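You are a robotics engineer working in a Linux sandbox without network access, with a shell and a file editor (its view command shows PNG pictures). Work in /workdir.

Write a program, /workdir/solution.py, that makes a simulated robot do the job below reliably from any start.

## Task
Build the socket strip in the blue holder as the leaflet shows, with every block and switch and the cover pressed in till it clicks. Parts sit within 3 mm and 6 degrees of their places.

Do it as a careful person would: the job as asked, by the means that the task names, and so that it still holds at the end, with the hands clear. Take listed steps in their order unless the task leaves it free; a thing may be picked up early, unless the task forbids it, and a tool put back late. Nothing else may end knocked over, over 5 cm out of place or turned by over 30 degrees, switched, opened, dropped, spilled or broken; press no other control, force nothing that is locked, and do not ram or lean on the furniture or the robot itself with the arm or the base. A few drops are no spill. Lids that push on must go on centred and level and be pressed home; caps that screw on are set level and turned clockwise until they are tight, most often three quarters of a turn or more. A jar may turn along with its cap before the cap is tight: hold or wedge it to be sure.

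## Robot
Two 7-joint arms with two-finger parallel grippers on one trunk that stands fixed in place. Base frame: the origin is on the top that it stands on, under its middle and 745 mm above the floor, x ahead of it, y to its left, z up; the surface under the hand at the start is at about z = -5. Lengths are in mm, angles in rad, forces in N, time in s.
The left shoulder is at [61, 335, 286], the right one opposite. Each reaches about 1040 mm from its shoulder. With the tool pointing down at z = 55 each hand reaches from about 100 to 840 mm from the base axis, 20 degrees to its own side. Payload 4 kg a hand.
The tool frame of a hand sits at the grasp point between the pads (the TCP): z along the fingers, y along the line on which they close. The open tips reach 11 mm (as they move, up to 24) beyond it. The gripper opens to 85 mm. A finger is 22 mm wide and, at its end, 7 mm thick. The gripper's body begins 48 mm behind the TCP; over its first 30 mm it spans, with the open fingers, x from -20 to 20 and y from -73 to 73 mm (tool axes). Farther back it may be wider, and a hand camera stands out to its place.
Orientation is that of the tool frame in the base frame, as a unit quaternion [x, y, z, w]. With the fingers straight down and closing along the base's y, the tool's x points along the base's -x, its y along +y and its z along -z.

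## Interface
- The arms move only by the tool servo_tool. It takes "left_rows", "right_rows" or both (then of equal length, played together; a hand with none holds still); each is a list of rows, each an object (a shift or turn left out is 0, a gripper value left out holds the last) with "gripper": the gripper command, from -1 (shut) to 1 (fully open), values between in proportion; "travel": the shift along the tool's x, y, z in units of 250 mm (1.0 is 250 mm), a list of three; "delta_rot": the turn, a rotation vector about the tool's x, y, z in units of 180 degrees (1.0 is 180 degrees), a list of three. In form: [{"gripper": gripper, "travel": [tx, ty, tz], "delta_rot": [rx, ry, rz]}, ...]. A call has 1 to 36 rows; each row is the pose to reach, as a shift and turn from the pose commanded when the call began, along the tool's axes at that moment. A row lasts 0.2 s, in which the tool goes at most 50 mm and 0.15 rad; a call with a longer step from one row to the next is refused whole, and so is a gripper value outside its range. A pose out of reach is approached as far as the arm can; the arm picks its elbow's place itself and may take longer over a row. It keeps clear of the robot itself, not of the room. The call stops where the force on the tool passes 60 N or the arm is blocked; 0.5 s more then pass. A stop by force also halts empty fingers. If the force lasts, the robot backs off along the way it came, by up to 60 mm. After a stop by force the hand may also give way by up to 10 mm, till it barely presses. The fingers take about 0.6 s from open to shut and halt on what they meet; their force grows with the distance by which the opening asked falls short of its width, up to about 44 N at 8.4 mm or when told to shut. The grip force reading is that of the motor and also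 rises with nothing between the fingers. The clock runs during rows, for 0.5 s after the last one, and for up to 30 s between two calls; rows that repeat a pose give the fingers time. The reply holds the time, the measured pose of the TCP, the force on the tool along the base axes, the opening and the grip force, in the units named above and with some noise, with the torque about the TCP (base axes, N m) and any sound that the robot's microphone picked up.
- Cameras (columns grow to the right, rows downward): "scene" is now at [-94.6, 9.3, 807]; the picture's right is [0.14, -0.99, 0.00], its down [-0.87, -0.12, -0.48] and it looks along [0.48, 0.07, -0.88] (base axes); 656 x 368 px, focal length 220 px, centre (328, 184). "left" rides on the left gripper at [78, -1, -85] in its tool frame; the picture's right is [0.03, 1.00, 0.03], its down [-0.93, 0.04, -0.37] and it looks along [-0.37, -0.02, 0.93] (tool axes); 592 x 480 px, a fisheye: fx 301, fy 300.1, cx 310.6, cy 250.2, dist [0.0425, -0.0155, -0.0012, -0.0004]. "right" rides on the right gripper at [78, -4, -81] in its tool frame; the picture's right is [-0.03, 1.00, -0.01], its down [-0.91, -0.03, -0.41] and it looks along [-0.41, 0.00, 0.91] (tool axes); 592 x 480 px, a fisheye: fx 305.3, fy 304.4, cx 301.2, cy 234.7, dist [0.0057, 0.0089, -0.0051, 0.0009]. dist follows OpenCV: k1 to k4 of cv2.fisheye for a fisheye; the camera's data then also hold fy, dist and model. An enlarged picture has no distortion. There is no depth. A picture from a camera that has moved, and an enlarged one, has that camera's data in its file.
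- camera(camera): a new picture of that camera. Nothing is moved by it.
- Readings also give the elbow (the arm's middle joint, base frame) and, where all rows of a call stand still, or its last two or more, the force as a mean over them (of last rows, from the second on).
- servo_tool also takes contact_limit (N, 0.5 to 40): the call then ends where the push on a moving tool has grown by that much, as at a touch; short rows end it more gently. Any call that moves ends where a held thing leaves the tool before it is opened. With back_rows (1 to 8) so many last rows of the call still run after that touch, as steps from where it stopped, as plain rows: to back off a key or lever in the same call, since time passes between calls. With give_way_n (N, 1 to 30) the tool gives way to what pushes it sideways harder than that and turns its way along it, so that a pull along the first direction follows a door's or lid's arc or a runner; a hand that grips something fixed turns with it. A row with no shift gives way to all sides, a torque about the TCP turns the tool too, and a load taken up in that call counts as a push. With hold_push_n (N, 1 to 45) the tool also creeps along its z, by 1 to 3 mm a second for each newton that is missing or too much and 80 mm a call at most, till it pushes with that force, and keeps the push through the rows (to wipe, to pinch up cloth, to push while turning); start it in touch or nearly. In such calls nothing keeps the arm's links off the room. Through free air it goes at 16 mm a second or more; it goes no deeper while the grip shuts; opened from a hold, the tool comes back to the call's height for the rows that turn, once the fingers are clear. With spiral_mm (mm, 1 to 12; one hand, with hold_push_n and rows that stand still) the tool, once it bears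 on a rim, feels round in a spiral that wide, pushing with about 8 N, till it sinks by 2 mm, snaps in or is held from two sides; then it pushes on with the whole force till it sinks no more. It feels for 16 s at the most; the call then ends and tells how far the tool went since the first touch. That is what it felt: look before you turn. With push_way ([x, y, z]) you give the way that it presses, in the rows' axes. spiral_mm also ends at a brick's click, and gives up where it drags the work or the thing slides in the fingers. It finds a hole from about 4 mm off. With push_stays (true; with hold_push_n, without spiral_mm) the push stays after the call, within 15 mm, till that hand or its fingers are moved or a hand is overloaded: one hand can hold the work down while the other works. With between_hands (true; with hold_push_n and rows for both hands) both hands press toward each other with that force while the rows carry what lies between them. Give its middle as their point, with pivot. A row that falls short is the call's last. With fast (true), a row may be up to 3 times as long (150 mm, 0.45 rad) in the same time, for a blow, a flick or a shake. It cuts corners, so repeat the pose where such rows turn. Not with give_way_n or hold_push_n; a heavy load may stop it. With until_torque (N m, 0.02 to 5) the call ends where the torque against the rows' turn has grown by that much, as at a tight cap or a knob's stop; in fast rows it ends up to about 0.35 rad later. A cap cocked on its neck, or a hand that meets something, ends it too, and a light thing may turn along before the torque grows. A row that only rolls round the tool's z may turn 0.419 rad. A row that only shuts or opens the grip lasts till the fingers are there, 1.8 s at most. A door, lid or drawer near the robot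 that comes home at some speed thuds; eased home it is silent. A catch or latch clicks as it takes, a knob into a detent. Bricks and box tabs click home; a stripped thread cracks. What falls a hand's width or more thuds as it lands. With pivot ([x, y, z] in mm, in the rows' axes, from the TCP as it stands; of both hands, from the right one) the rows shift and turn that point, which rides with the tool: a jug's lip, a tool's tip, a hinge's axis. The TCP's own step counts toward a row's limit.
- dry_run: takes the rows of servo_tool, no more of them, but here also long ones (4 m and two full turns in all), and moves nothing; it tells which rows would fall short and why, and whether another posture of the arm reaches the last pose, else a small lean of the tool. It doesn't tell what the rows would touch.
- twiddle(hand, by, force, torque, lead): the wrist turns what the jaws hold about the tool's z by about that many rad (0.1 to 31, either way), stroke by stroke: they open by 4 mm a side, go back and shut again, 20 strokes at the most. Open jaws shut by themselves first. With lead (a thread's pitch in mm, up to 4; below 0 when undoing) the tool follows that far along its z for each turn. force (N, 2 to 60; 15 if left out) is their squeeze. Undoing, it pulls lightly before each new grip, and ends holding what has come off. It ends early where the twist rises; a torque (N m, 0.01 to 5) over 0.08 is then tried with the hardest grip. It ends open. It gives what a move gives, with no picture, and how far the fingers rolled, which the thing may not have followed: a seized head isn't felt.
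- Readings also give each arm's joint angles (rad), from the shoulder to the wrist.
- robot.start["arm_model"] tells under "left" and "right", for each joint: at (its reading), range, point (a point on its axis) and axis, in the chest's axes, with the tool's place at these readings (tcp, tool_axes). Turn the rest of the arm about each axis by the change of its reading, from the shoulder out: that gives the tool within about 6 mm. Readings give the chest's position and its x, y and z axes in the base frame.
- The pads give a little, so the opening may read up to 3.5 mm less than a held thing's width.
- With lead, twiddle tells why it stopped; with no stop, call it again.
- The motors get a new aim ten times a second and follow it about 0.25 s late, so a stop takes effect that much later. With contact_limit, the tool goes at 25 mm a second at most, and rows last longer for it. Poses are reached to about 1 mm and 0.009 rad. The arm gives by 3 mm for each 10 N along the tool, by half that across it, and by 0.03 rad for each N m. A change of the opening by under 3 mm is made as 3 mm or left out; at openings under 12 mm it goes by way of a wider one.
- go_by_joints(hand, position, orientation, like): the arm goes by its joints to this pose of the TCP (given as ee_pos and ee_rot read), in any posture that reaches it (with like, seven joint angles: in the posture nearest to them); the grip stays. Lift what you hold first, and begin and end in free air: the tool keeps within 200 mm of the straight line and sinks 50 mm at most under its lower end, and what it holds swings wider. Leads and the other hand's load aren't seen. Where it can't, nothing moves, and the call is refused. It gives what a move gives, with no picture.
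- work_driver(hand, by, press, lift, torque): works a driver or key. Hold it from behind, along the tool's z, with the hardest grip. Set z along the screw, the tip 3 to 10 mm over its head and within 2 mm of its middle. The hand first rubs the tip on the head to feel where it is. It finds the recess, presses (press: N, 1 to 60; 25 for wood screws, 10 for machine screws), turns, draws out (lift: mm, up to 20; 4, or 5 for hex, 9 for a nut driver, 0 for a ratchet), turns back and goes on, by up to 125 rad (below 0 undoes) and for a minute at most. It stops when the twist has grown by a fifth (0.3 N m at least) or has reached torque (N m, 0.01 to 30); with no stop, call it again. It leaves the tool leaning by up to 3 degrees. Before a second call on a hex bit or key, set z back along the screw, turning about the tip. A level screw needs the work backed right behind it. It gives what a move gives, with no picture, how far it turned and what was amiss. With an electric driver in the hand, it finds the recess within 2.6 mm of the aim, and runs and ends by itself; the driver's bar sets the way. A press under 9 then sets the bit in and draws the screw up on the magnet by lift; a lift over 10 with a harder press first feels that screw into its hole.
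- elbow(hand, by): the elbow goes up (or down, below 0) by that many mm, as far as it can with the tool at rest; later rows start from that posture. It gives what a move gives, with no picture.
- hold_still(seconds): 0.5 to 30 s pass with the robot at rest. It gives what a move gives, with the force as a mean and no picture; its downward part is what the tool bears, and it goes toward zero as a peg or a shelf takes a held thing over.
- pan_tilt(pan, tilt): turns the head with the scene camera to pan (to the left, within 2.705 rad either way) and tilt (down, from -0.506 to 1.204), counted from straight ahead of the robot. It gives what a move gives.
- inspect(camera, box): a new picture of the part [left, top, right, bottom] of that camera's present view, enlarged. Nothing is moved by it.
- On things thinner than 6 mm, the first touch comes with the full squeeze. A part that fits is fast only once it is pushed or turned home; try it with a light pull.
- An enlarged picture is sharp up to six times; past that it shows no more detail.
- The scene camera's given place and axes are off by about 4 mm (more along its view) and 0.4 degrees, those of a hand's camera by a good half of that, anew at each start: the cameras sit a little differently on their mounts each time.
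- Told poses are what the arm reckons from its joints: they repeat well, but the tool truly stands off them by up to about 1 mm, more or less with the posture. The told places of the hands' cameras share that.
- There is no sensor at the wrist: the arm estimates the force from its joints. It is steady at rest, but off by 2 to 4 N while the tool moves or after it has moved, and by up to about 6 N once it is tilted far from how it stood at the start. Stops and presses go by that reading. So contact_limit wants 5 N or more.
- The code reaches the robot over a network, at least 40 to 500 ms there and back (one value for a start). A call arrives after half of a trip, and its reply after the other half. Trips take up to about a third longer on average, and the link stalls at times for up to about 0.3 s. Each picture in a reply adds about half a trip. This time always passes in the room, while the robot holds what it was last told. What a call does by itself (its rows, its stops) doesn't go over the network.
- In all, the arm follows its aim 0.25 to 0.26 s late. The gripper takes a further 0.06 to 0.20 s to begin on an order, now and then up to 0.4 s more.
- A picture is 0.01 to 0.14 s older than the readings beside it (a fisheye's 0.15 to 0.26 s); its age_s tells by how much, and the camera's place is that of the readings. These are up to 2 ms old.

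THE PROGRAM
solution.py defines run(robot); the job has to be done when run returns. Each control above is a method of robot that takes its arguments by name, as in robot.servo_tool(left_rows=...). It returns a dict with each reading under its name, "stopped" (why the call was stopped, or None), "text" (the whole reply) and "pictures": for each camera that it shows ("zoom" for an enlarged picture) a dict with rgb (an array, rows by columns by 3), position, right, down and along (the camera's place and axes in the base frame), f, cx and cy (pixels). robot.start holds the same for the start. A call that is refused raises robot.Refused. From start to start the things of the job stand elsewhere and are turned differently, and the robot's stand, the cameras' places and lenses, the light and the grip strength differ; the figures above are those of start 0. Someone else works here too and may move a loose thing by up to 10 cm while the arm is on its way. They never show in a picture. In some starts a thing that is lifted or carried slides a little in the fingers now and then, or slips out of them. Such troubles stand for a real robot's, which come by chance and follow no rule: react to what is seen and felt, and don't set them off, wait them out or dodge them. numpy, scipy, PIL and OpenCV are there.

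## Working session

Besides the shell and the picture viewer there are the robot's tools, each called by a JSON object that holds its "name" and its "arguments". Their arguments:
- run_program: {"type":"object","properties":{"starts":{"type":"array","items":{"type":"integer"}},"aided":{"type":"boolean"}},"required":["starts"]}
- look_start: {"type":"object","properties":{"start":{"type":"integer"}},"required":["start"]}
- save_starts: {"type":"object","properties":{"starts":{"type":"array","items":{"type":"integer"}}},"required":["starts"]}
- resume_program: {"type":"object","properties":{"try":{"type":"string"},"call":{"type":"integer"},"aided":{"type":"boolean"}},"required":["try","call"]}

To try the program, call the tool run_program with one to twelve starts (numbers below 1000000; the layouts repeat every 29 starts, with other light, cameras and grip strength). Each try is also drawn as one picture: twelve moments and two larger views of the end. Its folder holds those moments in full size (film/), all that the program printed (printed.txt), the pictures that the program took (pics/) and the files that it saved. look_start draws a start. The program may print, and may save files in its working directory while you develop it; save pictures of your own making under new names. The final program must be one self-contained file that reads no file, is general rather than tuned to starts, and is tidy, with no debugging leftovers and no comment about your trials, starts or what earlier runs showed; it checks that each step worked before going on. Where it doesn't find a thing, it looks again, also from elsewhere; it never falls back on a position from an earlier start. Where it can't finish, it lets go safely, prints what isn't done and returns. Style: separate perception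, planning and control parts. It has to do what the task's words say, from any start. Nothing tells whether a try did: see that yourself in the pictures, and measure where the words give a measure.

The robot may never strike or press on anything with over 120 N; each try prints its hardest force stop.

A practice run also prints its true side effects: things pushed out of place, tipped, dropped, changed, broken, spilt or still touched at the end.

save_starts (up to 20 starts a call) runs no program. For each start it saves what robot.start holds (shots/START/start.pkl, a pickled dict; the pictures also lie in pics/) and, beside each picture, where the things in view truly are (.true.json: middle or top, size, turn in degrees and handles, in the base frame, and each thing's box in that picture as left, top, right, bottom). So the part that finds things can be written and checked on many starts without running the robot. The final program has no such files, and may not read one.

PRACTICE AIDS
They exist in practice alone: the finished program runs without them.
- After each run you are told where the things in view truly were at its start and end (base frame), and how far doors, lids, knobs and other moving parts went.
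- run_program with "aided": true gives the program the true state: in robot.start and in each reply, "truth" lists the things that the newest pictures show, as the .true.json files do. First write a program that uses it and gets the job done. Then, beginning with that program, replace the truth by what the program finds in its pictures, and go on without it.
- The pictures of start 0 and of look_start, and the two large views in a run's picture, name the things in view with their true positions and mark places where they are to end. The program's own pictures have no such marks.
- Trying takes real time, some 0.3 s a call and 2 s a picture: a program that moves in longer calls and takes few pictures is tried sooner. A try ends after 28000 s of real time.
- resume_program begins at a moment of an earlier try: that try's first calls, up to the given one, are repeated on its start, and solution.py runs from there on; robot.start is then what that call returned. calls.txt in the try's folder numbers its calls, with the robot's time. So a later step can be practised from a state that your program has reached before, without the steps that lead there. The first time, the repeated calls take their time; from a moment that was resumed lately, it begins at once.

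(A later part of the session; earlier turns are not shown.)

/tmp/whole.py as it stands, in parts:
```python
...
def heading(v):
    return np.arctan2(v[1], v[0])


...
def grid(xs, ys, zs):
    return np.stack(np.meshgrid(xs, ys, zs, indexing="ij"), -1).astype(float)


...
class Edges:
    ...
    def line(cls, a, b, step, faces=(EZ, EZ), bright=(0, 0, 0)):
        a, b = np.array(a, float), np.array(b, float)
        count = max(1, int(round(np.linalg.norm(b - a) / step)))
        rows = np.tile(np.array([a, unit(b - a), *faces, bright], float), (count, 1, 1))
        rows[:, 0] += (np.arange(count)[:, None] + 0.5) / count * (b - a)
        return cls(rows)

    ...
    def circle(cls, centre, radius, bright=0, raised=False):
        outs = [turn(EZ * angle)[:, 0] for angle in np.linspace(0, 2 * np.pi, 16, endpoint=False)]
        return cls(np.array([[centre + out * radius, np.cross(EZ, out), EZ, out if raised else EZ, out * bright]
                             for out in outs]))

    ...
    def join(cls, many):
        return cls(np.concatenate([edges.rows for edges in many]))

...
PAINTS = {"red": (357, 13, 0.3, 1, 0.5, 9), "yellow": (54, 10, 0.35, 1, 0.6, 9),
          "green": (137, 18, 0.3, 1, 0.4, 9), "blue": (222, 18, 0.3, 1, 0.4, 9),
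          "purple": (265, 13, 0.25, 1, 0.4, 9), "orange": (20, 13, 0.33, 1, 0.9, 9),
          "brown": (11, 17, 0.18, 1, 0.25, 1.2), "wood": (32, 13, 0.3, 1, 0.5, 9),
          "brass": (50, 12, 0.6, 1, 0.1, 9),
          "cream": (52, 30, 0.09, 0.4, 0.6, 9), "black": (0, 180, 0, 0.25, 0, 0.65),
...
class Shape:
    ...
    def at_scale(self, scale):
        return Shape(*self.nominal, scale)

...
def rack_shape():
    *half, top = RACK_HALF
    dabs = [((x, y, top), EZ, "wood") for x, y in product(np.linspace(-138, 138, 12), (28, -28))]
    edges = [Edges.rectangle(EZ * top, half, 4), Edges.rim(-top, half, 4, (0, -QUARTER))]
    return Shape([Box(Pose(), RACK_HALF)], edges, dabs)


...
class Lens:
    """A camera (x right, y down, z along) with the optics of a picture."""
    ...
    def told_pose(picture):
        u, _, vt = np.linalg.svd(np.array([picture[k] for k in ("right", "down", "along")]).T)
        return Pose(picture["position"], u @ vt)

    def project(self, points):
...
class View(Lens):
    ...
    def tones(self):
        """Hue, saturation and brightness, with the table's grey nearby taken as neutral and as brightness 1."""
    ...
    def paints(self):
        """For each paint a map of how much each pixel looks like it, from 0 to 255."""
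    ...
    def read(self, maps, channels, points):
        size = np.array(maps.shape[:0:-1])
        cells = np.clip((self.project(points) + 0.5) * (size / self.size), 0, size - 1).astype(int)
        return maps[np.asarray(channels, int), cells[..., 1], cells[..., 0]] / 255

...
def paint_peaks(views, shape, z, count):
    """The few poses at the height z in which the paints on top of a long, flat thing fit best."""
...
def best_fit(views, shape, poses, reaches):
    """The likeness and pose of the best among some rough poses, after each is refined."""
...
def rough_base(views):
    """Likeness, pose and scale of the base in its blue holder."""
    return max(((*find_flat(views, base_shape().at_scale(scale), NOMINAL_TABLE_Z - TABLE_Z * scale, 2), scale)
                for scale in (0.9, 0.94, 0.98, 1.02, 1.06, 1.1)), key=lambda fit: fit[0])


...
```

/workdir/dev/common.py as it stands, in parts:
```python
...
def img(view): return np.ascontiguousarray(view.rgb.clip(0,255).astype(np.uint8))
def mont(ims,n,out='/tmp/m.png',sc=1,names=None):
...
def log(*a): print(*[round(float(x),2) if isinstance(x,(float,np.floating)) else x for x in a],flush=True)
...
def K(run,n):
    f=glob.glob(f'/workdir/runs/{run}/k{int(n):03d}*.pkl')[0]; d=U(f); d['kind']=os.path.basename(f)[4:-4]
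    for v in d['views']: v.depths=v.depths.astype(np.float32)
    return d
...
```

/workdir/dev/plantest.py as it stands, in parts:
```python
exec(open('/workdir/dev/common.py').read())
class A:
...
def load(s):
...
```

View /tmp/m.png

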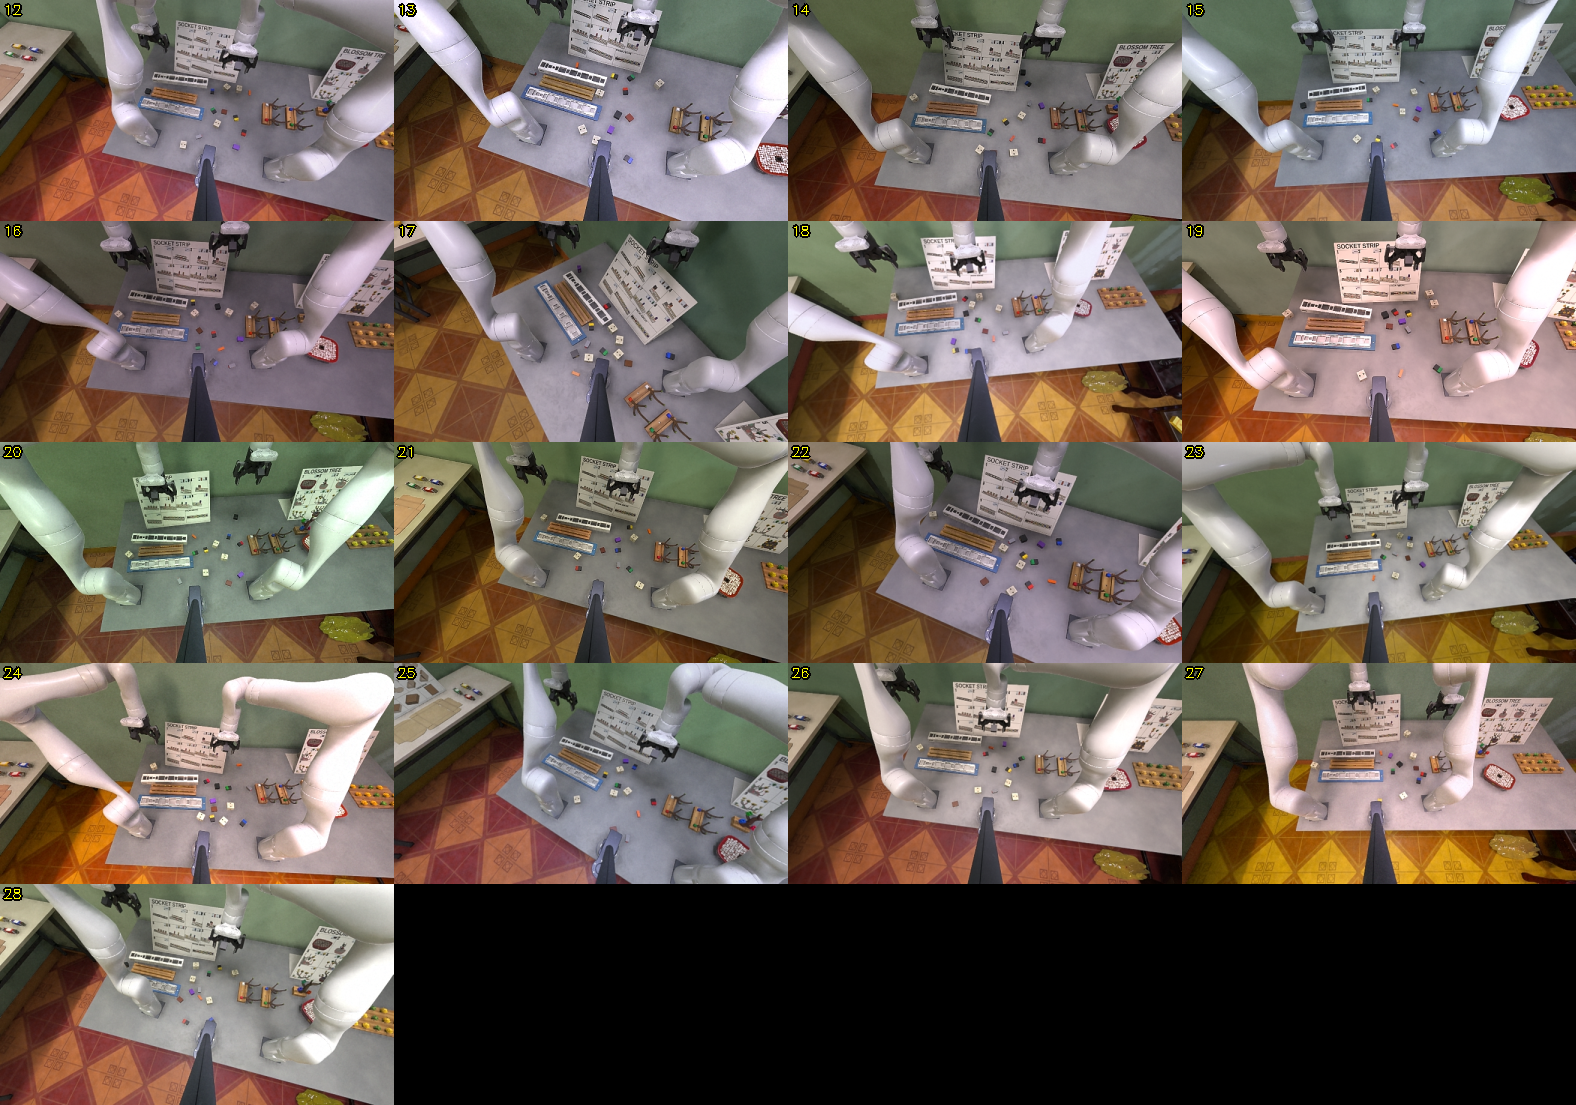

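```bash
cd /workdir && cat src/20_kit.py | sed -n 1,200p; cut -c1-170 runs/039_start14/log.txt | grep -v "push\|keep\|strays" | sed -n 18,60p
```

```text
# ======================================================================
# Models: the kit (nominal sizes in mm; its true scale is measured)
# ======================================================================

SWITCH_COLOURS = ("red", "yellow", "green", "blue")
POCKETS = ("mains", "fuse", "breaker", "lamp") + ("switch", "outlet") * 4 + ("charger",)
FOOTPRINTS = {"mains": (22, 30), "fuse": (12, 28), "breaker": (18, 18), "lamp": (12, 12),
              "switch": (15, 24), "outlet": (38, 32), "charger": (20, 24)}
BODY_PAINTS = {"mains": "black", "fuse": "brown", "breaker": "grey", "lamp": "orange",
               "switch": "black", "outlet": "cream", "charger": "purple"}
KEY_PAINTS = {**BODY_PAINTS, "breaker": "red", "outlet": "white"}
KNOBS = {"breaker": (5, 5, 2.7), "switch": (6.5, 10.9, 2.7)}
BLOCK_TOP, CHAMFER, POCKET_WALL = 17.0, 1.1, 4.6
RAIL_HALF, COVER_HALF, RACK_HALF = (130, 1, 10), (182.8, 29.1, 16.5), (144.8, 34.1, 6.1)
DECK_HALF, HOLDER_HALF = (179.7, 26.05), (204.7, 40.8)
SLOT_Y, RACK_SLOT_Y, RACK_RAIL_Z = 22.2, 17.1, 7.5

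# Heights in the base's frame, whose origin is the middle of its deck.
RIM_Z, FLOOR_Z, LIP_Z, HOLDER_Z, TABLE_Z = 1.41, -10.4, -10.4, -9.06, -18.3

LEAFLET_HALF_WIDTH, LEAFLET_HEIGHT, LEAFLET_LEAN = 213.5, 302.0, np.radians(30)
LEAFLET_SWITCH_SPOTS = [(45, y, 0) for y in (-95, -118, -141.5, -165)]

# Hue (degrees) with its tolerance, range of saturation, range of brightness against the table's.
PAINTS = {"red": (357, 13, 0.3, 1, 0.5, 9), "yellow": (54, 10, 0.35, 1, 0.6, 9),
          "green": (137, 18, 0.3, 1, 0.4, 9), "blue": (222, 18, 0.3, 1, 0.4, 9),
          "purple": (265, 13, 0.25, 1, 0.4, 9), "orange": (20, 13, 0.33, 1, 0.9, 9),
          "brown": (11, 17, 0.18, 1, 0.25, 1.2), "wood": (32, 13, 0.3, 1, 0.5, 9),
          "brass": (50, 12, 0.6, 1, 0.1, 9),
          "cream": (52, 30, 0.09, 0.4, 0.6, 9), "black": (0, 180, 0, 0.25, 0, 0.65),
          "grey": (0, 180, 0, 0.13, 0.55, 1.8), "white": (0, 180, 0, 0.24, 1.2, 9)}


class Shape:
    """What a thing looks like (edges, marks, dabs of paint) and the room it takes (solids, body first).

    A dab is a point, the normal of its face and the name of a paint."""

    def __init__(self, solids, edges, dabs=(), marks=(), scale=1.0):
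        self.nominal = solids, edges, dabs, marks
        self.solids = [box.scaled(scale) for box in solids]
        self.body, self.half = self.solids[0], self.solids[0].half
        self.long, self.slender = self.half[0] > 40, self.half[0] < 0.4 * self.half[2]
        self.marks = Edges.join([Edges(), *marks]).placed(Pose(), scale)
        self.edges = Edges.join([*edges, *marks]).placed(Pose(), scale)
        self.dabs = np.array([[*np.multiply(point, scale), *normal, list(PAINTS).index(paint)]
                              for point, normal, paint in dabs]).reshape(-1, 7)

    def at_scale(self, scale):
        return Shape(*self.nominal, scale)

    def spots(self):
        """The places to look at: the middle of a block, and several along a long thing."""
        return np.outer((-1, -0.45, 0.45, 1) if self.long else [0], EX * self.half[0])

    def offsets(self):
        """How far from its middle a hand may take or press the thing."""
        return (0, 30, -30, 60, -60, 90, -90) if self.long else (0,)

    def in_sight(self, view, pose, points):
        seen, eye = view.shows(pose(points)), pose.local(view.camera.p)
        for box in self.solids:
            seen &= ~box.grown(-np.minimum(CHAMFER, box.half / 2)).hides(eye, points)
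        return seen

    def edges_in(self, view, pose, edges=None):
        edges = self.edges if edges is None else edges
        return edges[edges.facing(pose.local(view.camera.p)) & self.in_sight(view, pose, edges.points)]

    def dabs_in(self, view, pose):
        points, normals = self.dabs[:, :3], self.dabs[:, 3:6]
        facing = (unit(pose.local(view.camera.p) - points) * normals).sum(1) > 0.25
        return self.dabs[facing & self.in_sight(view, pose, points)]


def pocket_middles():
    pitches = np.array([FOOTPRINTS[kind][0] + POCKET_WALL for kind in POCKETS])
    return np.cumsum(pitches) - pitches / 2 - pitches.sum() / 2


def pocket_outlines(z, margin):
    return [Edges.rectangle((x, 0, z), np.array(FOOTPRINTS[kind]) / 2 + margin, 3, bright=1)
            for x, kind in zip(pocket_middles(), POCKETS)]


def upright_edges(half, step):
    return [Edges.line(np.multiply(half, (x, y, -1)), np.multiply(half, (x, y, 1)), step, (EX * x, EY * y))
            for x, y in product((1, -1), repeat=2)]


def rocker_edges():
    """The outline of a switch's rocker, which dips in its middle."""
    edges = [Edges.rim(BLOCK_TOP, (5.6, 10), 2, (0, 0))]
    for x, y in product((1, -1), repeat=2):
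        corner = (5.6 * x, 10 * y, BLOCK_TOP + 2.4)
        edges += [Edges.line(corner, (5.6 * x, 0, BLOCK_TOP + 1.4), 2, (EZ, EX * x)),
                  Edges.line(corner, (0, *corner[1:]), 2, (EZ, EY * y))]
    return edges


def block_marks(kind, half):
    """The details that tell a block's top from its foot."""
    top = EZ * BLOCK_TOP
    marks = {
        "mains": [Edges.circle(top + EY * y, radius, bright) for y in (4.4, -4.4)
                  for radius, bright in ((5.3, 1), (1.4, -1))],
        "fuse": [Edges.rectangle(top, (0.75, 8), 1.5, bright=1)],
        "breaker": [Edges.circle(top + EZ * 2.6, 4.9, raised=True)],
        "lamp": [Edges.circle(top + EZ * 1.3, 3.7, raised=True)],
        "switch": [Edges.rim(4, half[:2], 3, (0, 0))],
        "outlet": [Edges.circle(top + EY * y, 2.6, bright=1) for y in (9.9, -9.9)],
        "charger": [Edges.rectangle(top + EX * x, (1.6, 4.5), 1.5, bright=1) for x in (4.2, -4.2)],
    }[kind]
    contact = Edges.rectangle((0, 0, 0), (3, 5.5), 1.5)
    return marks + [contact.placed(Pose((0, side * half[1], -3.5), turn(-EX * side * QUARTER)))
                    for side in (1, -1) if kind != "lamp"]


def block_dabs(kind, colour, half):
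    dabs = []
    for axis, side in product(range(3), (1, -1)):
        normal = np.eye(3)[axis] * side
        for a, b in product((-0.55, 0.55), repeat=2):
            point = np.insert([a, b], axis, side) * half
            paint = "white" if kind == "outlet" and normal[2] > 0 else BODY_PAINTS[kind]
            dabs.append((point, normal, colour if colour and point[2] > 4 else paint))
        if kind == "breaker":
            dabs += [(EZ * (BLOCK_TOP + 1.7) + normal * (3, 3, 1), normal, "red")] * 3
    return dabs


def block_shape(kind, colour):
    half = np.array([*np.divide(FOOTPRINTS[kind], 2), BLOCK_TOP])
    edges = upright_edges(half - EZ * CHAMFER, 2)
    for end in (-1, 1):
        edges += [Edges.rim(end * (BLOCK_TOP - CHAMFER), half[:2], 2, (0, end * QUARTER / 2)),
                  Edges.rim(end * BLOCK_TOP, half[:2] - CHAMFER, 2, (end * QUARTER / 2, end * QUARTER))]
    if kind == "switch":
        edges[-1:] = rocker_edges()
    solids = [Box(Pose(), half)] + ([Box(Pose(EZ * BLOCK_TOP), KNOBS[kind])] if kind in KNOBS else [])
    return Shape(solids, edges, block_dabs(kind, colour, half), block_marks(kind, half))


def base_shape():
    edges = pocket_outlines(0.3, 0.35) + pocket_outlines(RIM_Z, 1.45)
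    edges += [Edges.rectangle(EZ * 0, DECK_HALF, 4, bright=-1), Edges.rectangle(EZ * HOLDER_Z, HOLDER_HALF, 2)]
    edges += [Edges.rectangle((0, y, -0.9), (130.7, 1.35), 6, bright=1) for y in (SLOT_Y, -SLOT_Y)]
    dabs = [(point, EZ, "blue") for point in Edges.rectangle(EZ * HOLDER_Z, (198, 36.5), 25).points]
    solids = [Box(Pose(EZ * (TABLE_Z + top) / 2), (*half, (top - TABLE_Z) / 2))
              for half, top in ((DECK_HALF, 0), (HOLDER_HALF, HOLDER_Z))]
    return Shape(solids, edges, dabs)


def assembly_shape(members):
    """Several shapes, each with its pose, as one."""
    return Shape([box.placed(pose) for shape, pose in members for box in shape.solids],
                 [shape.edges.placed(pose) for shape, pose in members])


def cover_shape():
    *half, top = COVER_HALF
    edges = [Edges.rectangle(EZ * top, half, 3, bright=-1), Edges.rim(-top, half, 6, (0, -QUARTER))]
    dabs = [((x, y, top), EZ, "white") for x, y in product(pocket_middles(), (23, -23))]
    dabs += [((x, 0, top), EZ, "black") for x in pocket_middles()]
    return Shape([Box(Pose(), COVER_HALF)], edges, dabs, pocket_outlines(top, 0.7))


def rail_shape():
    *half, top = RAIL_HALF
    ends = [Edges.line((x, -0.7, top), (x, 0.7, top), 0.2) for x in (half[0], -half[0])]
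    edges = [Edges.rim(top, half, 4, (0, QUARTER)), *upright_edges(RAIL_HALF, 2), *ends]
    dabs = [((x, side, z), EY * side, "brass") for x, side, z in product(np.linspace(-124, 124, 9), (1, -1), (7, -5))]
    return Shape([Box(Pose(), RAIL_HALF)], edges, dabs)


def rack_shape():
    *half, top = RACK_HALF
    dabs = [((x, y, top), EZ, "wood") for x, y in product(np.linspace(-138, 138, 12), (28, -28))]
    edges = [Edges.rectangle(EZ * top, half, 4), Edges.rim(-top, half, 4, (0, -QUARTER))]
    return Shape([Box(Pose(), RACK_HALF)], edges, dabs)


def leaflet_shape():
    """Origin in the middle of its foot, x up the sheet, z out of its face."""
    w, h = LEAFLET_HALF_WIDTH, LEAFLET_HEIGHT
    edges = [Edges.rectangle((h / 2, 0, 0), (h / 2, w), 6)]
    edges += [Edges.line((x, -w + 9, 0), (x, w - 9, 0), 12) for x in (7, 95, 183.5, 272)]
    edges += [Edges.line((95, y, 0), (272, y, 0), 8) for y in (-204.5, -102, 0, 102, 204.5)]
    edges += [Edges.line((7, y, 0), (95, y, 0), 8) for y in (-204.5, -51, 102, 204.5)]
    prop = Box.between((0, -w, 0), (h * 0.85, w, 60)).placed(Pose().turned(-2 * LEAFLET_LEAN * EY, EX * h))
    dabs = [(point, EZ, "grey") for point in grid((15, 80, 170), np.linspace(-195, 195, 8), [0]).reshape(-1, 3)]
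    return Shape([Box.between((0, -w, -40), (h, w, 0)), prop], edges, dabs)


[202 223 c90] press left 20.0 [-10.29   0.    13.54]
[218 238 c100] proud -0.77 from [208.67 228.19  47.27]
[220 239 c101] -- rail
[220 242 c101] route rail 49.74 2 [('l', 10, 2, 5, 334, 224), ('l', 10, 2, 5, 251, 225)]
[233 253 c111] confirm rail 4 0.95 [0.24 0.1  0.  ] 0.04 False at [334.26 224.29   7.03]
[244 258 c118] grip 1.93 1.9
[252 270 c126] hold [(0.89, [-0.0, -0.2, -0.0], 0.0), (0.81, [-0.2, -0.3, -1.1], 0.3)]
[258 283 c134] base 4 0.5 [0.61 1.12 0.  ] -91.2 at [230.66 226.72  11.57]
[268 295 c140] insert 11.4 1.4 [-0.05 -0.06  1.5 ]
[271 298 c142] -- rail
[271 298 c142] press left 14.0 [-10.64   0.    12.44]
[288 313 c152] proud -0.81 from [252.19 231.1   46.91]
[289 314 c153] -- mains
[296 319 c157] faces [(1.08, 0.84, 0), (0.6, 0.64, 180), (0.43, 0.4, 90)]
[296 319 c157] confirm mains 1 0.87 [-0.15  0.48  0.  ] 0.02 False at [ 598.23 -175.03    4.52]
[296 319 c157] -- mains
[296 321 c157] route mains 154.52 25 [('r', 20, 33, 10, 598, -175), ('r', 20, 33, 10, 452, -326), ('r', 40, 29, 0, 452, -326), ('r', 50, 29, 0, 614, -218), ('r', 10, 29, 
[319 333 c164] faces [(1.24, 0.8, 0), (0.79, 0.75, 180), (0.45, 0.52, 179)]
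[319 333 c164] confirm mains 1 0.84 [-0.66 -0.71  0.  ] 0.06 True at [ 597.57 -175.74    4.52]
[327 338 c168] grip 32.83 32.9
[337 348 c172] hold [(0.9, [0.5, -0.0, -0.6], 0.2), (0.76, [0.7, -0.0, -0.8], 0.3)]
[350 358 c180] -- mains
[350 359 c180] route mains 89.83 6 [('r', 40, 29, 0, 452, -326), ('r', 50, 29, 0, 614, -218), ('r', 10, 29, 0, 614, -218), ('r', 10, 29, 0, 234, 386)]
[356 363 c184] faces [(1.15, 0.74, 0), (0.72, 0.72, 180), (0.36, 0.35, 90)]
[356 363 c184] confirm mains 1 0.78 [ 0.06 -0.37 -0.  ] 0.03 True at [ 452.06 -326.37    4.52]
[366 369 c191] grip 28.97 28.9
[378 381 c198] hold [(0.87, [-0.2, 0.0, -0.7], 0.1), (0.78, [0.0, 0.0, -0.9], 0.2)]
[387 388 c203] -- mains
[387 389 c203] route mains 43.82 2 [('r', 10, 29, 0, 614, -218), ('r', 10, 29, 0, 234, 386)]
[398 395 c210] faces [(0.84, 0.37, 0), (0.36, 0.36, 180), (0.33, 0.33, 90)]
[398 395 c210] confirm mains 1 0.84 [ 0.91  0.45 -0.  ] 0.1 True at [ 614.91 -217.55   10.31]
[409 401 c217] grip 28.97 28.9
[410 405 c218] REFUSED go_by_joints it found no way there; nothing moved
[410 405 c218] refusal right [ 0.22  0.68 -0.01  1.56 -0.06  0.73  0.28] [-0.09 -0.05 -0.    2.22 -0.42  0.11 -1.3 ] [ 610.8 -217.8  113.1] [ 531.39 -385.29  330.06]
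[420 413 c221] EVENT go_by_joints stopped (right hand): the held thing left the tool; the commanded pose is now the measured one thud
[423 415 c223] SETBACK the right arm fell short: stopped (right hand): the held thing left the tool; the commanded pose is now the measured one
[423 415 c223] -- mains
[500 470 c251] bench 96.55 -6.1 [('base', [230.7, 226.7, 11.6]), ('rack', [317.5, 224.5, -0.2]), ('rail', [208.6, 226.1, 11.2]), ('rail', [252.1, 226.3, 11.2]), ('mains',
[913 775 c486] stray mains 4 [ 526.39 -117.06    2.84] [ 0.3  -0.91 -0.29] False
[913 775 c486] stray mains 4 [ 534.7  -115.62   -2.96] [ 0.91  0.27 -0.31] False
[913 775 c486] stray mains 4 [ 531.18 -118.52    6.83] [ 0.93  0.25 -0.28] False
[913 775 c486] stray mains 4 [ 529.33 -122.27   -0.46] [-0.29  0.05 -0.96] False
[913 775 c486] stray mains 4 [ 548.39 -115.36   -7.72] [ 0.95  0.07 -0.3 ] False
```

```bash
cd /workdir && cat > /tmp/a.py <<'E'
exec(open('/workdir/dev/common.py').read())
V=K('039_start19',1)['views']
k=list(PAINTS).index('wood') if 'wood' in PAINTS else 0
print(list(PAINTS))
ims=[]
for v in V[4:8]:
    ims+=[img(v)]
for v in V[4:8]:
    ims+=[v.paints[k]]
mont(ims,4,sc=.55)
sc,base,scale=rough_base(V); print(sc,base.p,scale)
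sh=rack_shape().at_scale(scale)
for p in paint_peaks(V,sh,-5+sh.half[2],6): print(p.p,np.degrees(heading(p.R[:,0])),best_fit(V,sh,[p],(8,6,4,3,2,1.5))[0])
for v in V[4:8]:
    h,s,b=v.tones(); px=v.project(np.array([[364,y,8] for y in (150,200,250,300)])).astype(int)
    print([(round(h[y,x]),round(s[y,x],2),round(b[y,x],2)) for x,y in px if 0<x<v.size[0] and 0<y<v.size[1]])
E
python /tmp/a.py
```

```text
['red', 'yellow', 'green', 'blue', 'purple', 'orange', 'brown', 'wood', 'brass', 'cream', 'black', 'grey', 'white']
0.8725077441410163 [276.71 225.67  13.67] 1.02
[300.   632.     1.22] -16.0 0.39006846581416754
[300.   632.     1.22] 164.0 0.39006846581416754
[316.   616.     1.22] -10.0 0.40719839676170777
[316.   616.     1.22] 170.0 0.40719839676170777
[284.   616.     1.22] -180.0 0.3783739146652314
[284.   616.     1.22] 0.0 0.3783739146652314
[(24, np.float32(0.34), np.float32(0.88)), (24, np.float32(0.38), np.float32(0.65)), (28, np.float32(0.38), np.float32(0.64)), (25, np.float32(0.38), np.float32(0.81))]
[(24, np.float32(0.36), np.float32(0.94)), (26, np.float32(0.37), np.float32(0.86)), (29, np.float32(0.36), np.float32(0.97)), (25, np.float32(0.37), np.float32(0.95))]
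[(6, np.float32(0.3), np.float32(1.37)), (7, np.float32(0.32), np.float32(1.28)), (8, np.float32(0.3), np.float32(1.4)), (5, np.float32(0.29), np.float32(1.26))]
[(21, np.float32(0.31), np.float32(1.35)), (22, np.float32(0.32), np.float32(1.26)), (24, np.float32(0.33), np.float32(1.31)), (24, np.float32(0.3), np.float32(1.36))]
```

View /tmp/m.png

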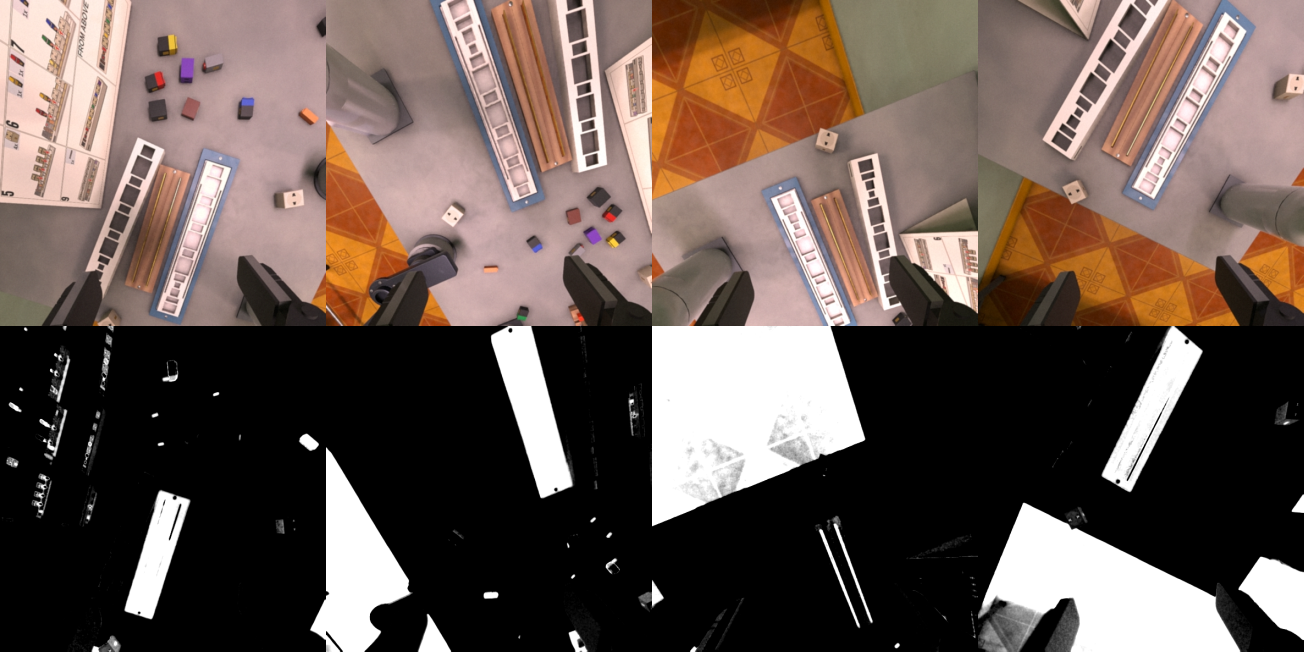

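```bash
cd /workdir && cut -c1-150 runs/039_start14/log.txt | grep -v "push\|strays\|False$\|bench\|-- mains\|drop$" | sed -n '/c251/,$p' | head -60
```

```text
[500 463 c251] keep k015survey
[1206 1006 c636] stray mains 4 [387.5   54.44  38.33] [ 0.99 -0.1  -0.09] True
[1206 1010 c636] route mains 115.55 8 [('r', 46, 29, 5, 388, 54), ('r', 50, 29, 5, 110, 178), ('r', 20, 29, 0, 110, 178), ('r', 20, 29, 0, 234, 386)]
[1224 1018 c640] keep k043confirm
[1224 1018 c640] confirm mains 1 0.18 [-1.16 -0.02  1.25] 4.05 False at [386.34  54.42  39.58]
[1224 1018 c640] SETBACK the mains is not where it was
[1299 1060 c668] keep k044survey
[1365 1129 c700] stray mains 4 [396.25 124.89  24.28] [ 0.45 -0.59 -0.67] True
[1365 1137 c700] route mains 195.55 66 [('r', 27, 21, 6, 396, 125), ('r', 50, 21, 6, 362, -74), ('r', 40, 21, 1, 362, -74), ('r', 50, 21, 1, 362, -74)
[1403 1154 c706] keep k047confirm
[1403 1154 c706] confirm mains 1 0.37 [0.19 0.57 1.26] 3.3 False at [396.43 125.46  25.54]
[1403 1154 c706] SETBACK the mains is not where it was
[1475 1197 c734] keep k048survey
[1541 1269 c766] stray mains 4 [403.74 183.47  25.56] [ 0.87  0.06 -0.5 ] True
[1541 1274 c766] route mains 156.41 25 [('l', 4, 29, 5, 404, 183), ('l', 27, 29, 5, 362, -74), ('l', 40, 29, 0, 362, -74), ('l', 50, 29, 0, 362, -74),
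[1566 1285 c770] keep k051confirm
[1566 1285 c770] confirm mains 1 0.54 [ 0.29 -5.27  6.17] 16.28 False at [404.03 178.2   31.73]
[1566 1287 c770] route mains 152.11 23 [('l', 10, 29, 5, 404, 178), ('l', 20, 29, 5, 362, -74), ('l', 40, 29, 0, 362, -74), ('l', 50, 29, 0, 362, -74)
[1571 1290 c774] keep k052confirm
[1571 1290 c774] confirm mains 1 0.66 [ 2.45 -0.1  -0.73] 8.19 False at [406.48 178.1   31.  ]
[1579 1294 c779] grip 28.97 0.0
[1581 1295 c780] SETBACK the fingers missed the mains
[1668 1341 c810] keep k053survey
[1736 1414 c842] stray mains 4 [413.65 239.33  31.55] [ 0.84 -0.22 -0.49] True
[1736 1419 c842] route mains 158.63 22 [('l', 13, 29, 5, 414, 239), ('l', 27, 29, 5, 362, -74), ('l', 40, 29, 0, 362, -74), ('l', 50, 29, 0, 362, -74)
[1762 1431 c846] keep k056confirm
[1762 1431 c846] confirm mains 1 0.54 [ 0.68  1.72 -2.45] 3.95 False at [414.34 241.05  29.1 ]
[1772 1436 c853] grip 28.97 0.0
[1774 1437 c854] SETBACK the fingers missed the mains
[1853 1486 c884] keep k057survey
[1885 1528 c900] stray mains 4 [498.72 248.77  33.81] [0.42 0.86 0.29] True
[1885 1533 c900] route mains 123.71 14 [('l', 32, 21, 13, 499, 249), ('l', 50, 21, 13, 380, -74), ('l', 20, 21, 1, 380, -74), ('l', 20, 21, 1, 234, 38
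[1913 1547 c904] keep k059confirm
[1913 1547 c904] confirm mains 1 0.63 [-0.7   0.16 -0.17] 3.43 False at [498.02 248.93  33.64]
[1924 1553 c912] grip 21.24 0.0
[1925 1554 c913] SETBACK the fingers missed the mains
[2010 1605 c943] keep k060survey
[2043 1642 c959] stray mains 4 [433.98 337.52  28.7 ] [-0.05  0.85 -0.52] True
[2043 1647 c959] route mains 158.57 28 [('l', 12, 21, 6, 434, 338), ('l', 20, 21, 6, 362, -74), ('l', 40, 21, 1, 362, -74), ('l', 50, 21, 1, 38, -200)
[2065 1658 c963] keep k062confirm
[2065 1658 c963] confirm mains 1 0.39 [-0.1  -0.06  1.62] 4.05 False at [433.88 337.45  30.33]
[2065 1658 c963] SETBACK the mains is not where it was
[2148 1707 c992] keep k063survey
[2166 1724 c996] keep k064confirm
[2166 1724 c996] faces [(0.13, 0.11, 123), (0.12, 0.15, 165), (0.12, 0.12, 108)]
[2166 1724 c996] confirm mains 1 0.18 [ 0.04 -0.66 -3.86] 123.33 False at [ 101.12 -377.42    4.52]
[2166 1724 c996] SETBACK the mains is not where it was
[2248 1771 c1025] keep k065survey
[2400 1884 c1090] stray mains 3 [ 103.43 -344.36   10.63] [ 0.9  -0.31 -0.32] True
[2400 1889 c1090] SETBACK no way to bring the mains to its seat
[2497 1943 c1121] keep k070survey
[2497 1949 c1121] SETBACK no way to bring the mains to its seat
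```

View /workdir/runs/039_start14/film.png

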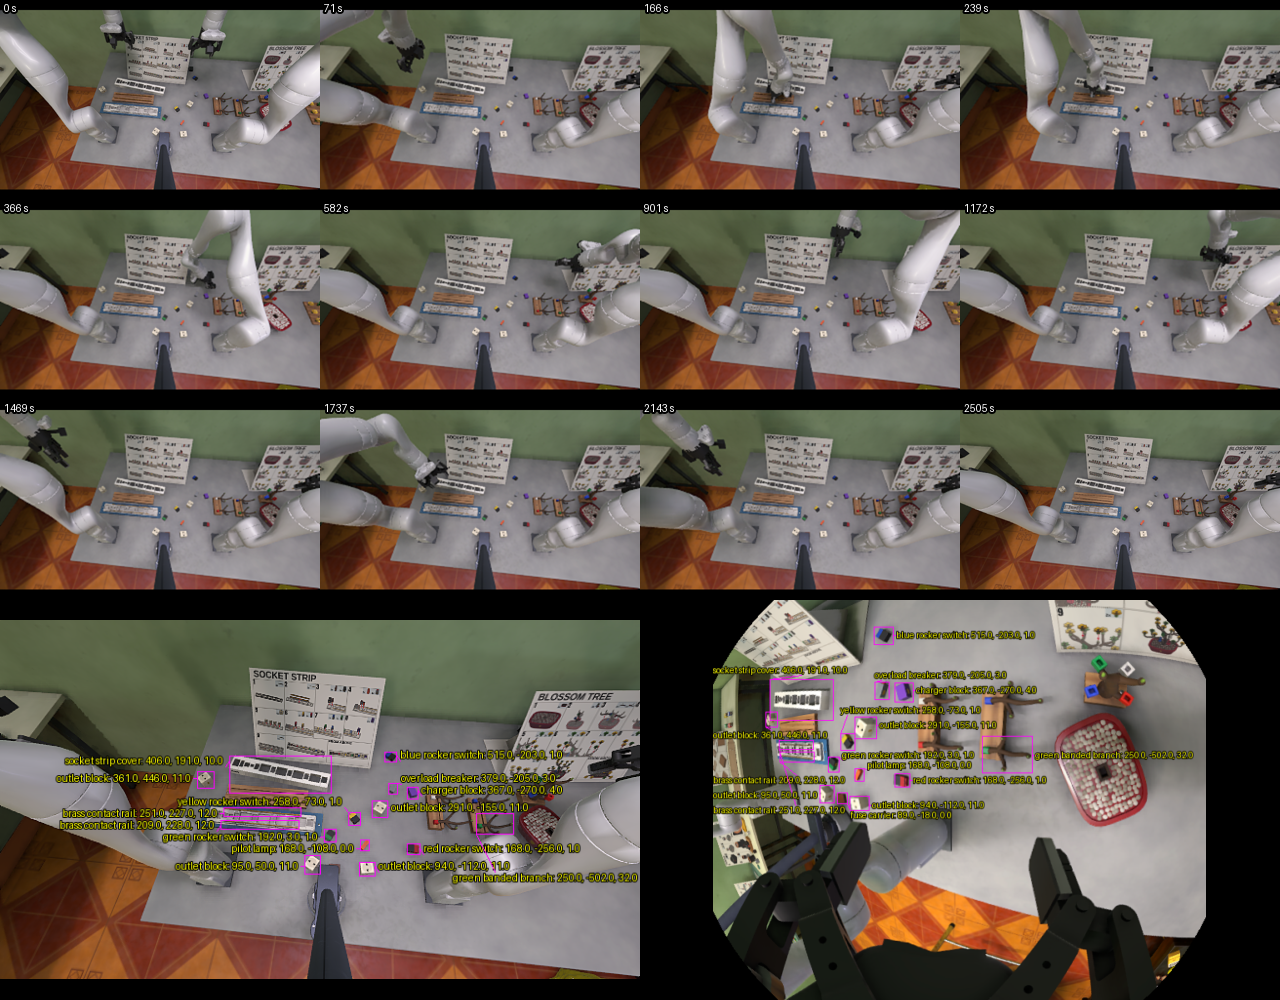

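```bash
cd /workdir && sed -n 215,224p runs/039_start14/calls.txt | cut -c1-260; cat dev/prelude.py; cat > /tmp/a.py <<'E'
exec(open('/workdir/dev/common.py').read())
def grey(v):
    rgb = cv2.GaussianBlur(np.float32(v.rgb), (0, 0), 0.7) + 1
    few = rgb[::4, ::4]
    lit, grey = few.max(-1) > 0.3 * np.percentile(few, 90), np.ones(3)
    for tolerance in (0.25, 0.12, 0.1):
        tint = 1 - (few / grey).min(-1) / (few / grey).max(-1)
        neutral = lit & (tint <= max(tolerance, np.percentile(tint[lit], 10)))
        grey = np.median(few[neutral], 0)
    return grey
for r in sorted(glob.glob('runs/039_*'))+sorted(glob.glob('runs/029_*'))[:6]:
    V=K(os.path.basename(r),1)['views']
    print(r[-2:],' | '.join('%s%3d %3d %3d'%(v.side[0],*(100*np.log(g[[0,2]]/g[1])),g[1]) for v in V for g in [grey(v)]))
E
python /tmp/a.py
```

```text
215 406.1 s servo_tool
216 407.3 s servo_tool
217 408.7 s servo_tool
218 410.4 s servo_tool
219 415.0 s go_by_joints
220 418.3 s go_by_joints
221 420.4 s go_by_joints
222 421.3 s servo_tool
223 422.7 s servo_tool
224 426.6 s go_by_joints

import pickle, time, traceback, zlib
np.set_printoptions(precision=2, suppress=True, linewidth=200, legacy='1.25')
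_T = [0.0, time.time(), 0, []]
def log(*a):
    with open('log.txt', 'a') as f:
        print(f'[{_T[0]:.0f} {time.time()-_T[1]:.0f} c{Spy.n}]', *[round(float(x), 2) if isinstance(x, (float, np.floating)) else x for x in a], file=f)
def _flat(o):
    if type(o).__name__ in ('View', 'Pose', 'Box', 'Edges', 'Shape', 'Thing'):
        d = {k: _flat(x) for k, x in o.__dict__.items() if k not in ('tones', 'bare', 'paints', 'slopes', 'softened')}
        if 'rgb' in d: d['rgb'] = d['rgb'].astype(np.uint8); d['depths'] = d['depths'].astype(np.float16)
        return dict(d, __c=type(o).__name__)
    if type(o).__name__ == 'Bench':
        return dict(scale=o.scale, table_z=o.table_z, things=[(_flat(t.pose), _flat(t.seat), t.examined, t.entered, t.seated) for t in [o.leaflet] + o.kit])
    if isinstance(o, dict): return {k: _flat(x) for k, x in o.items()}
    if isinstance(o, (list, tuple)): return [_flat(x) for x in o]
    return o
def keep(name, views, extra):
    _T[2] += 1; log('keep', f'k{_T[2]:03d}{name}')
    pickle.dump(_flat(dict(views=views, extra=extra, truth=_T[3])), open(f'k{_T[2]:03d}{name}.pkl', 'wb'))
class Spy:
    n = 0
    def __init__(s, r): s.r = r; s.start = r.start; s.Refused = r.Refused
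    def __getattr__(s, k):
        def f(**kw):
            try: r = getattr(s.r, k)(**kw)
            except s.r.Refused as e: log('REFUSED', k, e); raise
            Spy.n += 1; _T[0] = r.get('time', _T[0])
            if r.get('stopped') or r.get('heard'): log('EVENT', k, str(r.get('stopped'))[:150], r.get('heard'))
            if k == 'inspect' and r.get('truth'):
                _T[3] = r['truth']
            return r
        return f
12 r  7   6 128 | r  7   6 112 | r  7   6 108 | r  7   6 102 | l  1  10 142 | l  1   9 125 | l  0   6 105 | l  1   8 108 | l  0   7 101
13 r  6   7 147 | r  5   7 150 | r  5   7 125 | r  5   7 135 | l  5   9 121 | l  5   8 105 | l  4   6  82 | l  4   7  97 | l  4   7 100
14 r  4   0 149 | r  4   0 125 | r  4   0 111 | r  3   0 132 | l  6   1 134 | l  5   1 119 | l  4  -2  97 | l  5   0 114 | l  5   0 111
15 r  0   7 138 | r  0   7 132 | r -1   7 123 | r  0   7 141 | l  1   4 145 | l  2   4 130 | l  1   1 102 | l  1   3 108 | l  1   3 111
16 r  6   8 114 | r  6   8  90 | r  6   7  84 | r  6   8  87 | l 11   5 111 | l 11   5 106 | l 11   2  89 | l 11   3  93 | l 11   3  91
17 r  5   3 163 | r  4   3 152 | r-20 -17  82
18 r  6   5 155 | r  6   4 142 | r  5   4 155 | r  5   5 161 | l  2   6 186 | l  2   6 162 | l  2   3 142 | l  2   4 170 | l  1   4 157
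19 r 16   2 147 | r 15   2 132 | r 15   1 128 | r 15   2 132 | l 16  -1 154 | l 16  -1 146 | l  6 -15 126 | l 16  -5 128 | l 16  -4 120
20 r-11  -4 153 | r-10  -3 128 | r-11  -3 124 | r-11  -3 131 | l -6 -10 133 | l -7 -11 118 | l -8 -15 104 | l -7 -14 112 | l -7 -13 111
21 r  0 -10 141 | r  0 -11 111 | r  0 -11 114 | r  0 -10 112 | l -1  -9 119 | l -1  -9 129 | l -2 -13 105 | l -1 -12 116 | l -2 -12 110
58 r  5   5 168 | r  4   5 134 | r  4   5 120 | r  4   5 124 | l -1   7 146 | l -2   7 144 | l -2   5 122 | l -2   6 125 | l -3   6 119
59 r  0   2 197 | r  0   3 190 | r  0   3 177 | r  0   3 167 | l -2   4 185 | l -2   4 185 | l -2   1 162 | l -2   3 166 | l -2   1 147
60 r  3  -3 143 | r  3  -4 111 | r  3  -3 112 | r  2  -3 114 | l  2   0 145 | l  2  -1 141 | l  1  -3 124 | l  1  -3 124 | l  1  -2 120
61 r  3  -6 131 | r  3  -7  99 | r  4  -6 100 | r  3  -7 103 | l  2  -4 135 | l  2  -5 129 | l  1  -7 113 | l  1  -7 115 | l  1  -7 107
62 r  0  -1 134 | r  0  -1 112 | r  0  -1 102 | r  0  -1 100 | l  7  -6 131 | l  7  -7 134 | l  5 -12 108 | l  6 -11 110 | l  6 -10 113
63 r  4   1 147 | r  4   0 123 | r  4   0 111 | r  4   1 131 | l -5   2 135 | l -5   0 113 | l-21 -23 107 | l -6  -1 112 | l-17 -20  97
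```

{"name": "save_starts", "arguments": {"starts": [2917,2946,2975,3004,3033,3062]}}

```text
start 2917: the simulator could not run this start; take another
shots/2946: start.pkl, pics/000_scene.true.json, pics/000_right.true.json, pics/000_left.true.json
start 2975: the simulator could not run this start; take another
shots/3004: start.pkl, pics/000_scene.true.json, pics/000_right.true.json, pics/000_left.true.json
shots/3033: start.pkl, pics/000_scene.true.json, pics/000_right.true.json, pics/000_left.true.json
shots/3062: start.pkl, pics/000_scene.true.json, pics/000_right.true.json, pics/000_left.true.json
```

```bash
cd /workdir && cat > /tmp/a.py <<'E'
exec(open('/workdir/dev/common.py').read())
ims=[];S=[17,2946,3004,3033,3062,0,20,21,24,25,5,28]
for s in S:
    d=pickle.load(open(f'shots/{s}/start.pkl','rb')); p=d['pictures']['scene']
    T={}
    for c in('scene','left','right'):
        j=json.load(open(f'shots/{s}/pics/000_{c}.true.json'))
        j=j if isinstance(j,list) else j.get('things',j)
        for t in j: T[(t['name'],tuple(t['centre']))]=t
    L=Lens(p,Lens.told_pose(p)); pl=grid(np.arange(1100,-400,-4),np.arange(900,-1000,-4),[-5])[:,:,0]
    im=cv2.remap(np.uint8(p['rgb']),np.float32(L.project(pl)),None,cv2.INTER_LINEAR)
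    for t in T.values(): cv2.circle(im,(int((900-t['centre'][1])/4),int((1100-t['centre'][0])/4)),5,(255,0,255))
    cv2.line(im,(0,(1100-730)//4),(999,(1100-730)//4),(255,255,0))
    ims.append(im); print(s,[t['yaw'] for t in T.values() if 'rail' in t['name']],{k:p[k] for k in p if k in('f','dist','model')})
mont(ims,4,sc=.85,names=S)
E
python /tmp/a.py
```

```text
17 [-133.0, -133.0] {'f': 284.9}
2946 [-133.0, -133.0] {'f': 256.7}
3004 [-133.0, -133.0] {'f': 289.4}
3033 [-133.0, -133.0] {'f': 227.9}
3062 [-133.0, -133.0] {'f': 288.4}
0 [-92.0, -92.0] {'f': 219.6}
20 [-88.0, -88.0] {'f': 247.3}
21 [-95.0, -95.0] {'f': 249.3}
24 [-83.0, -83.0] {'f': 232.7}
25 [-93.0, -93.0] {'f': 271.3}
5 [-92.0, -92.0] {'f': 255.6}
28 [-84.0, -84.0] {'f': 247.6}
```

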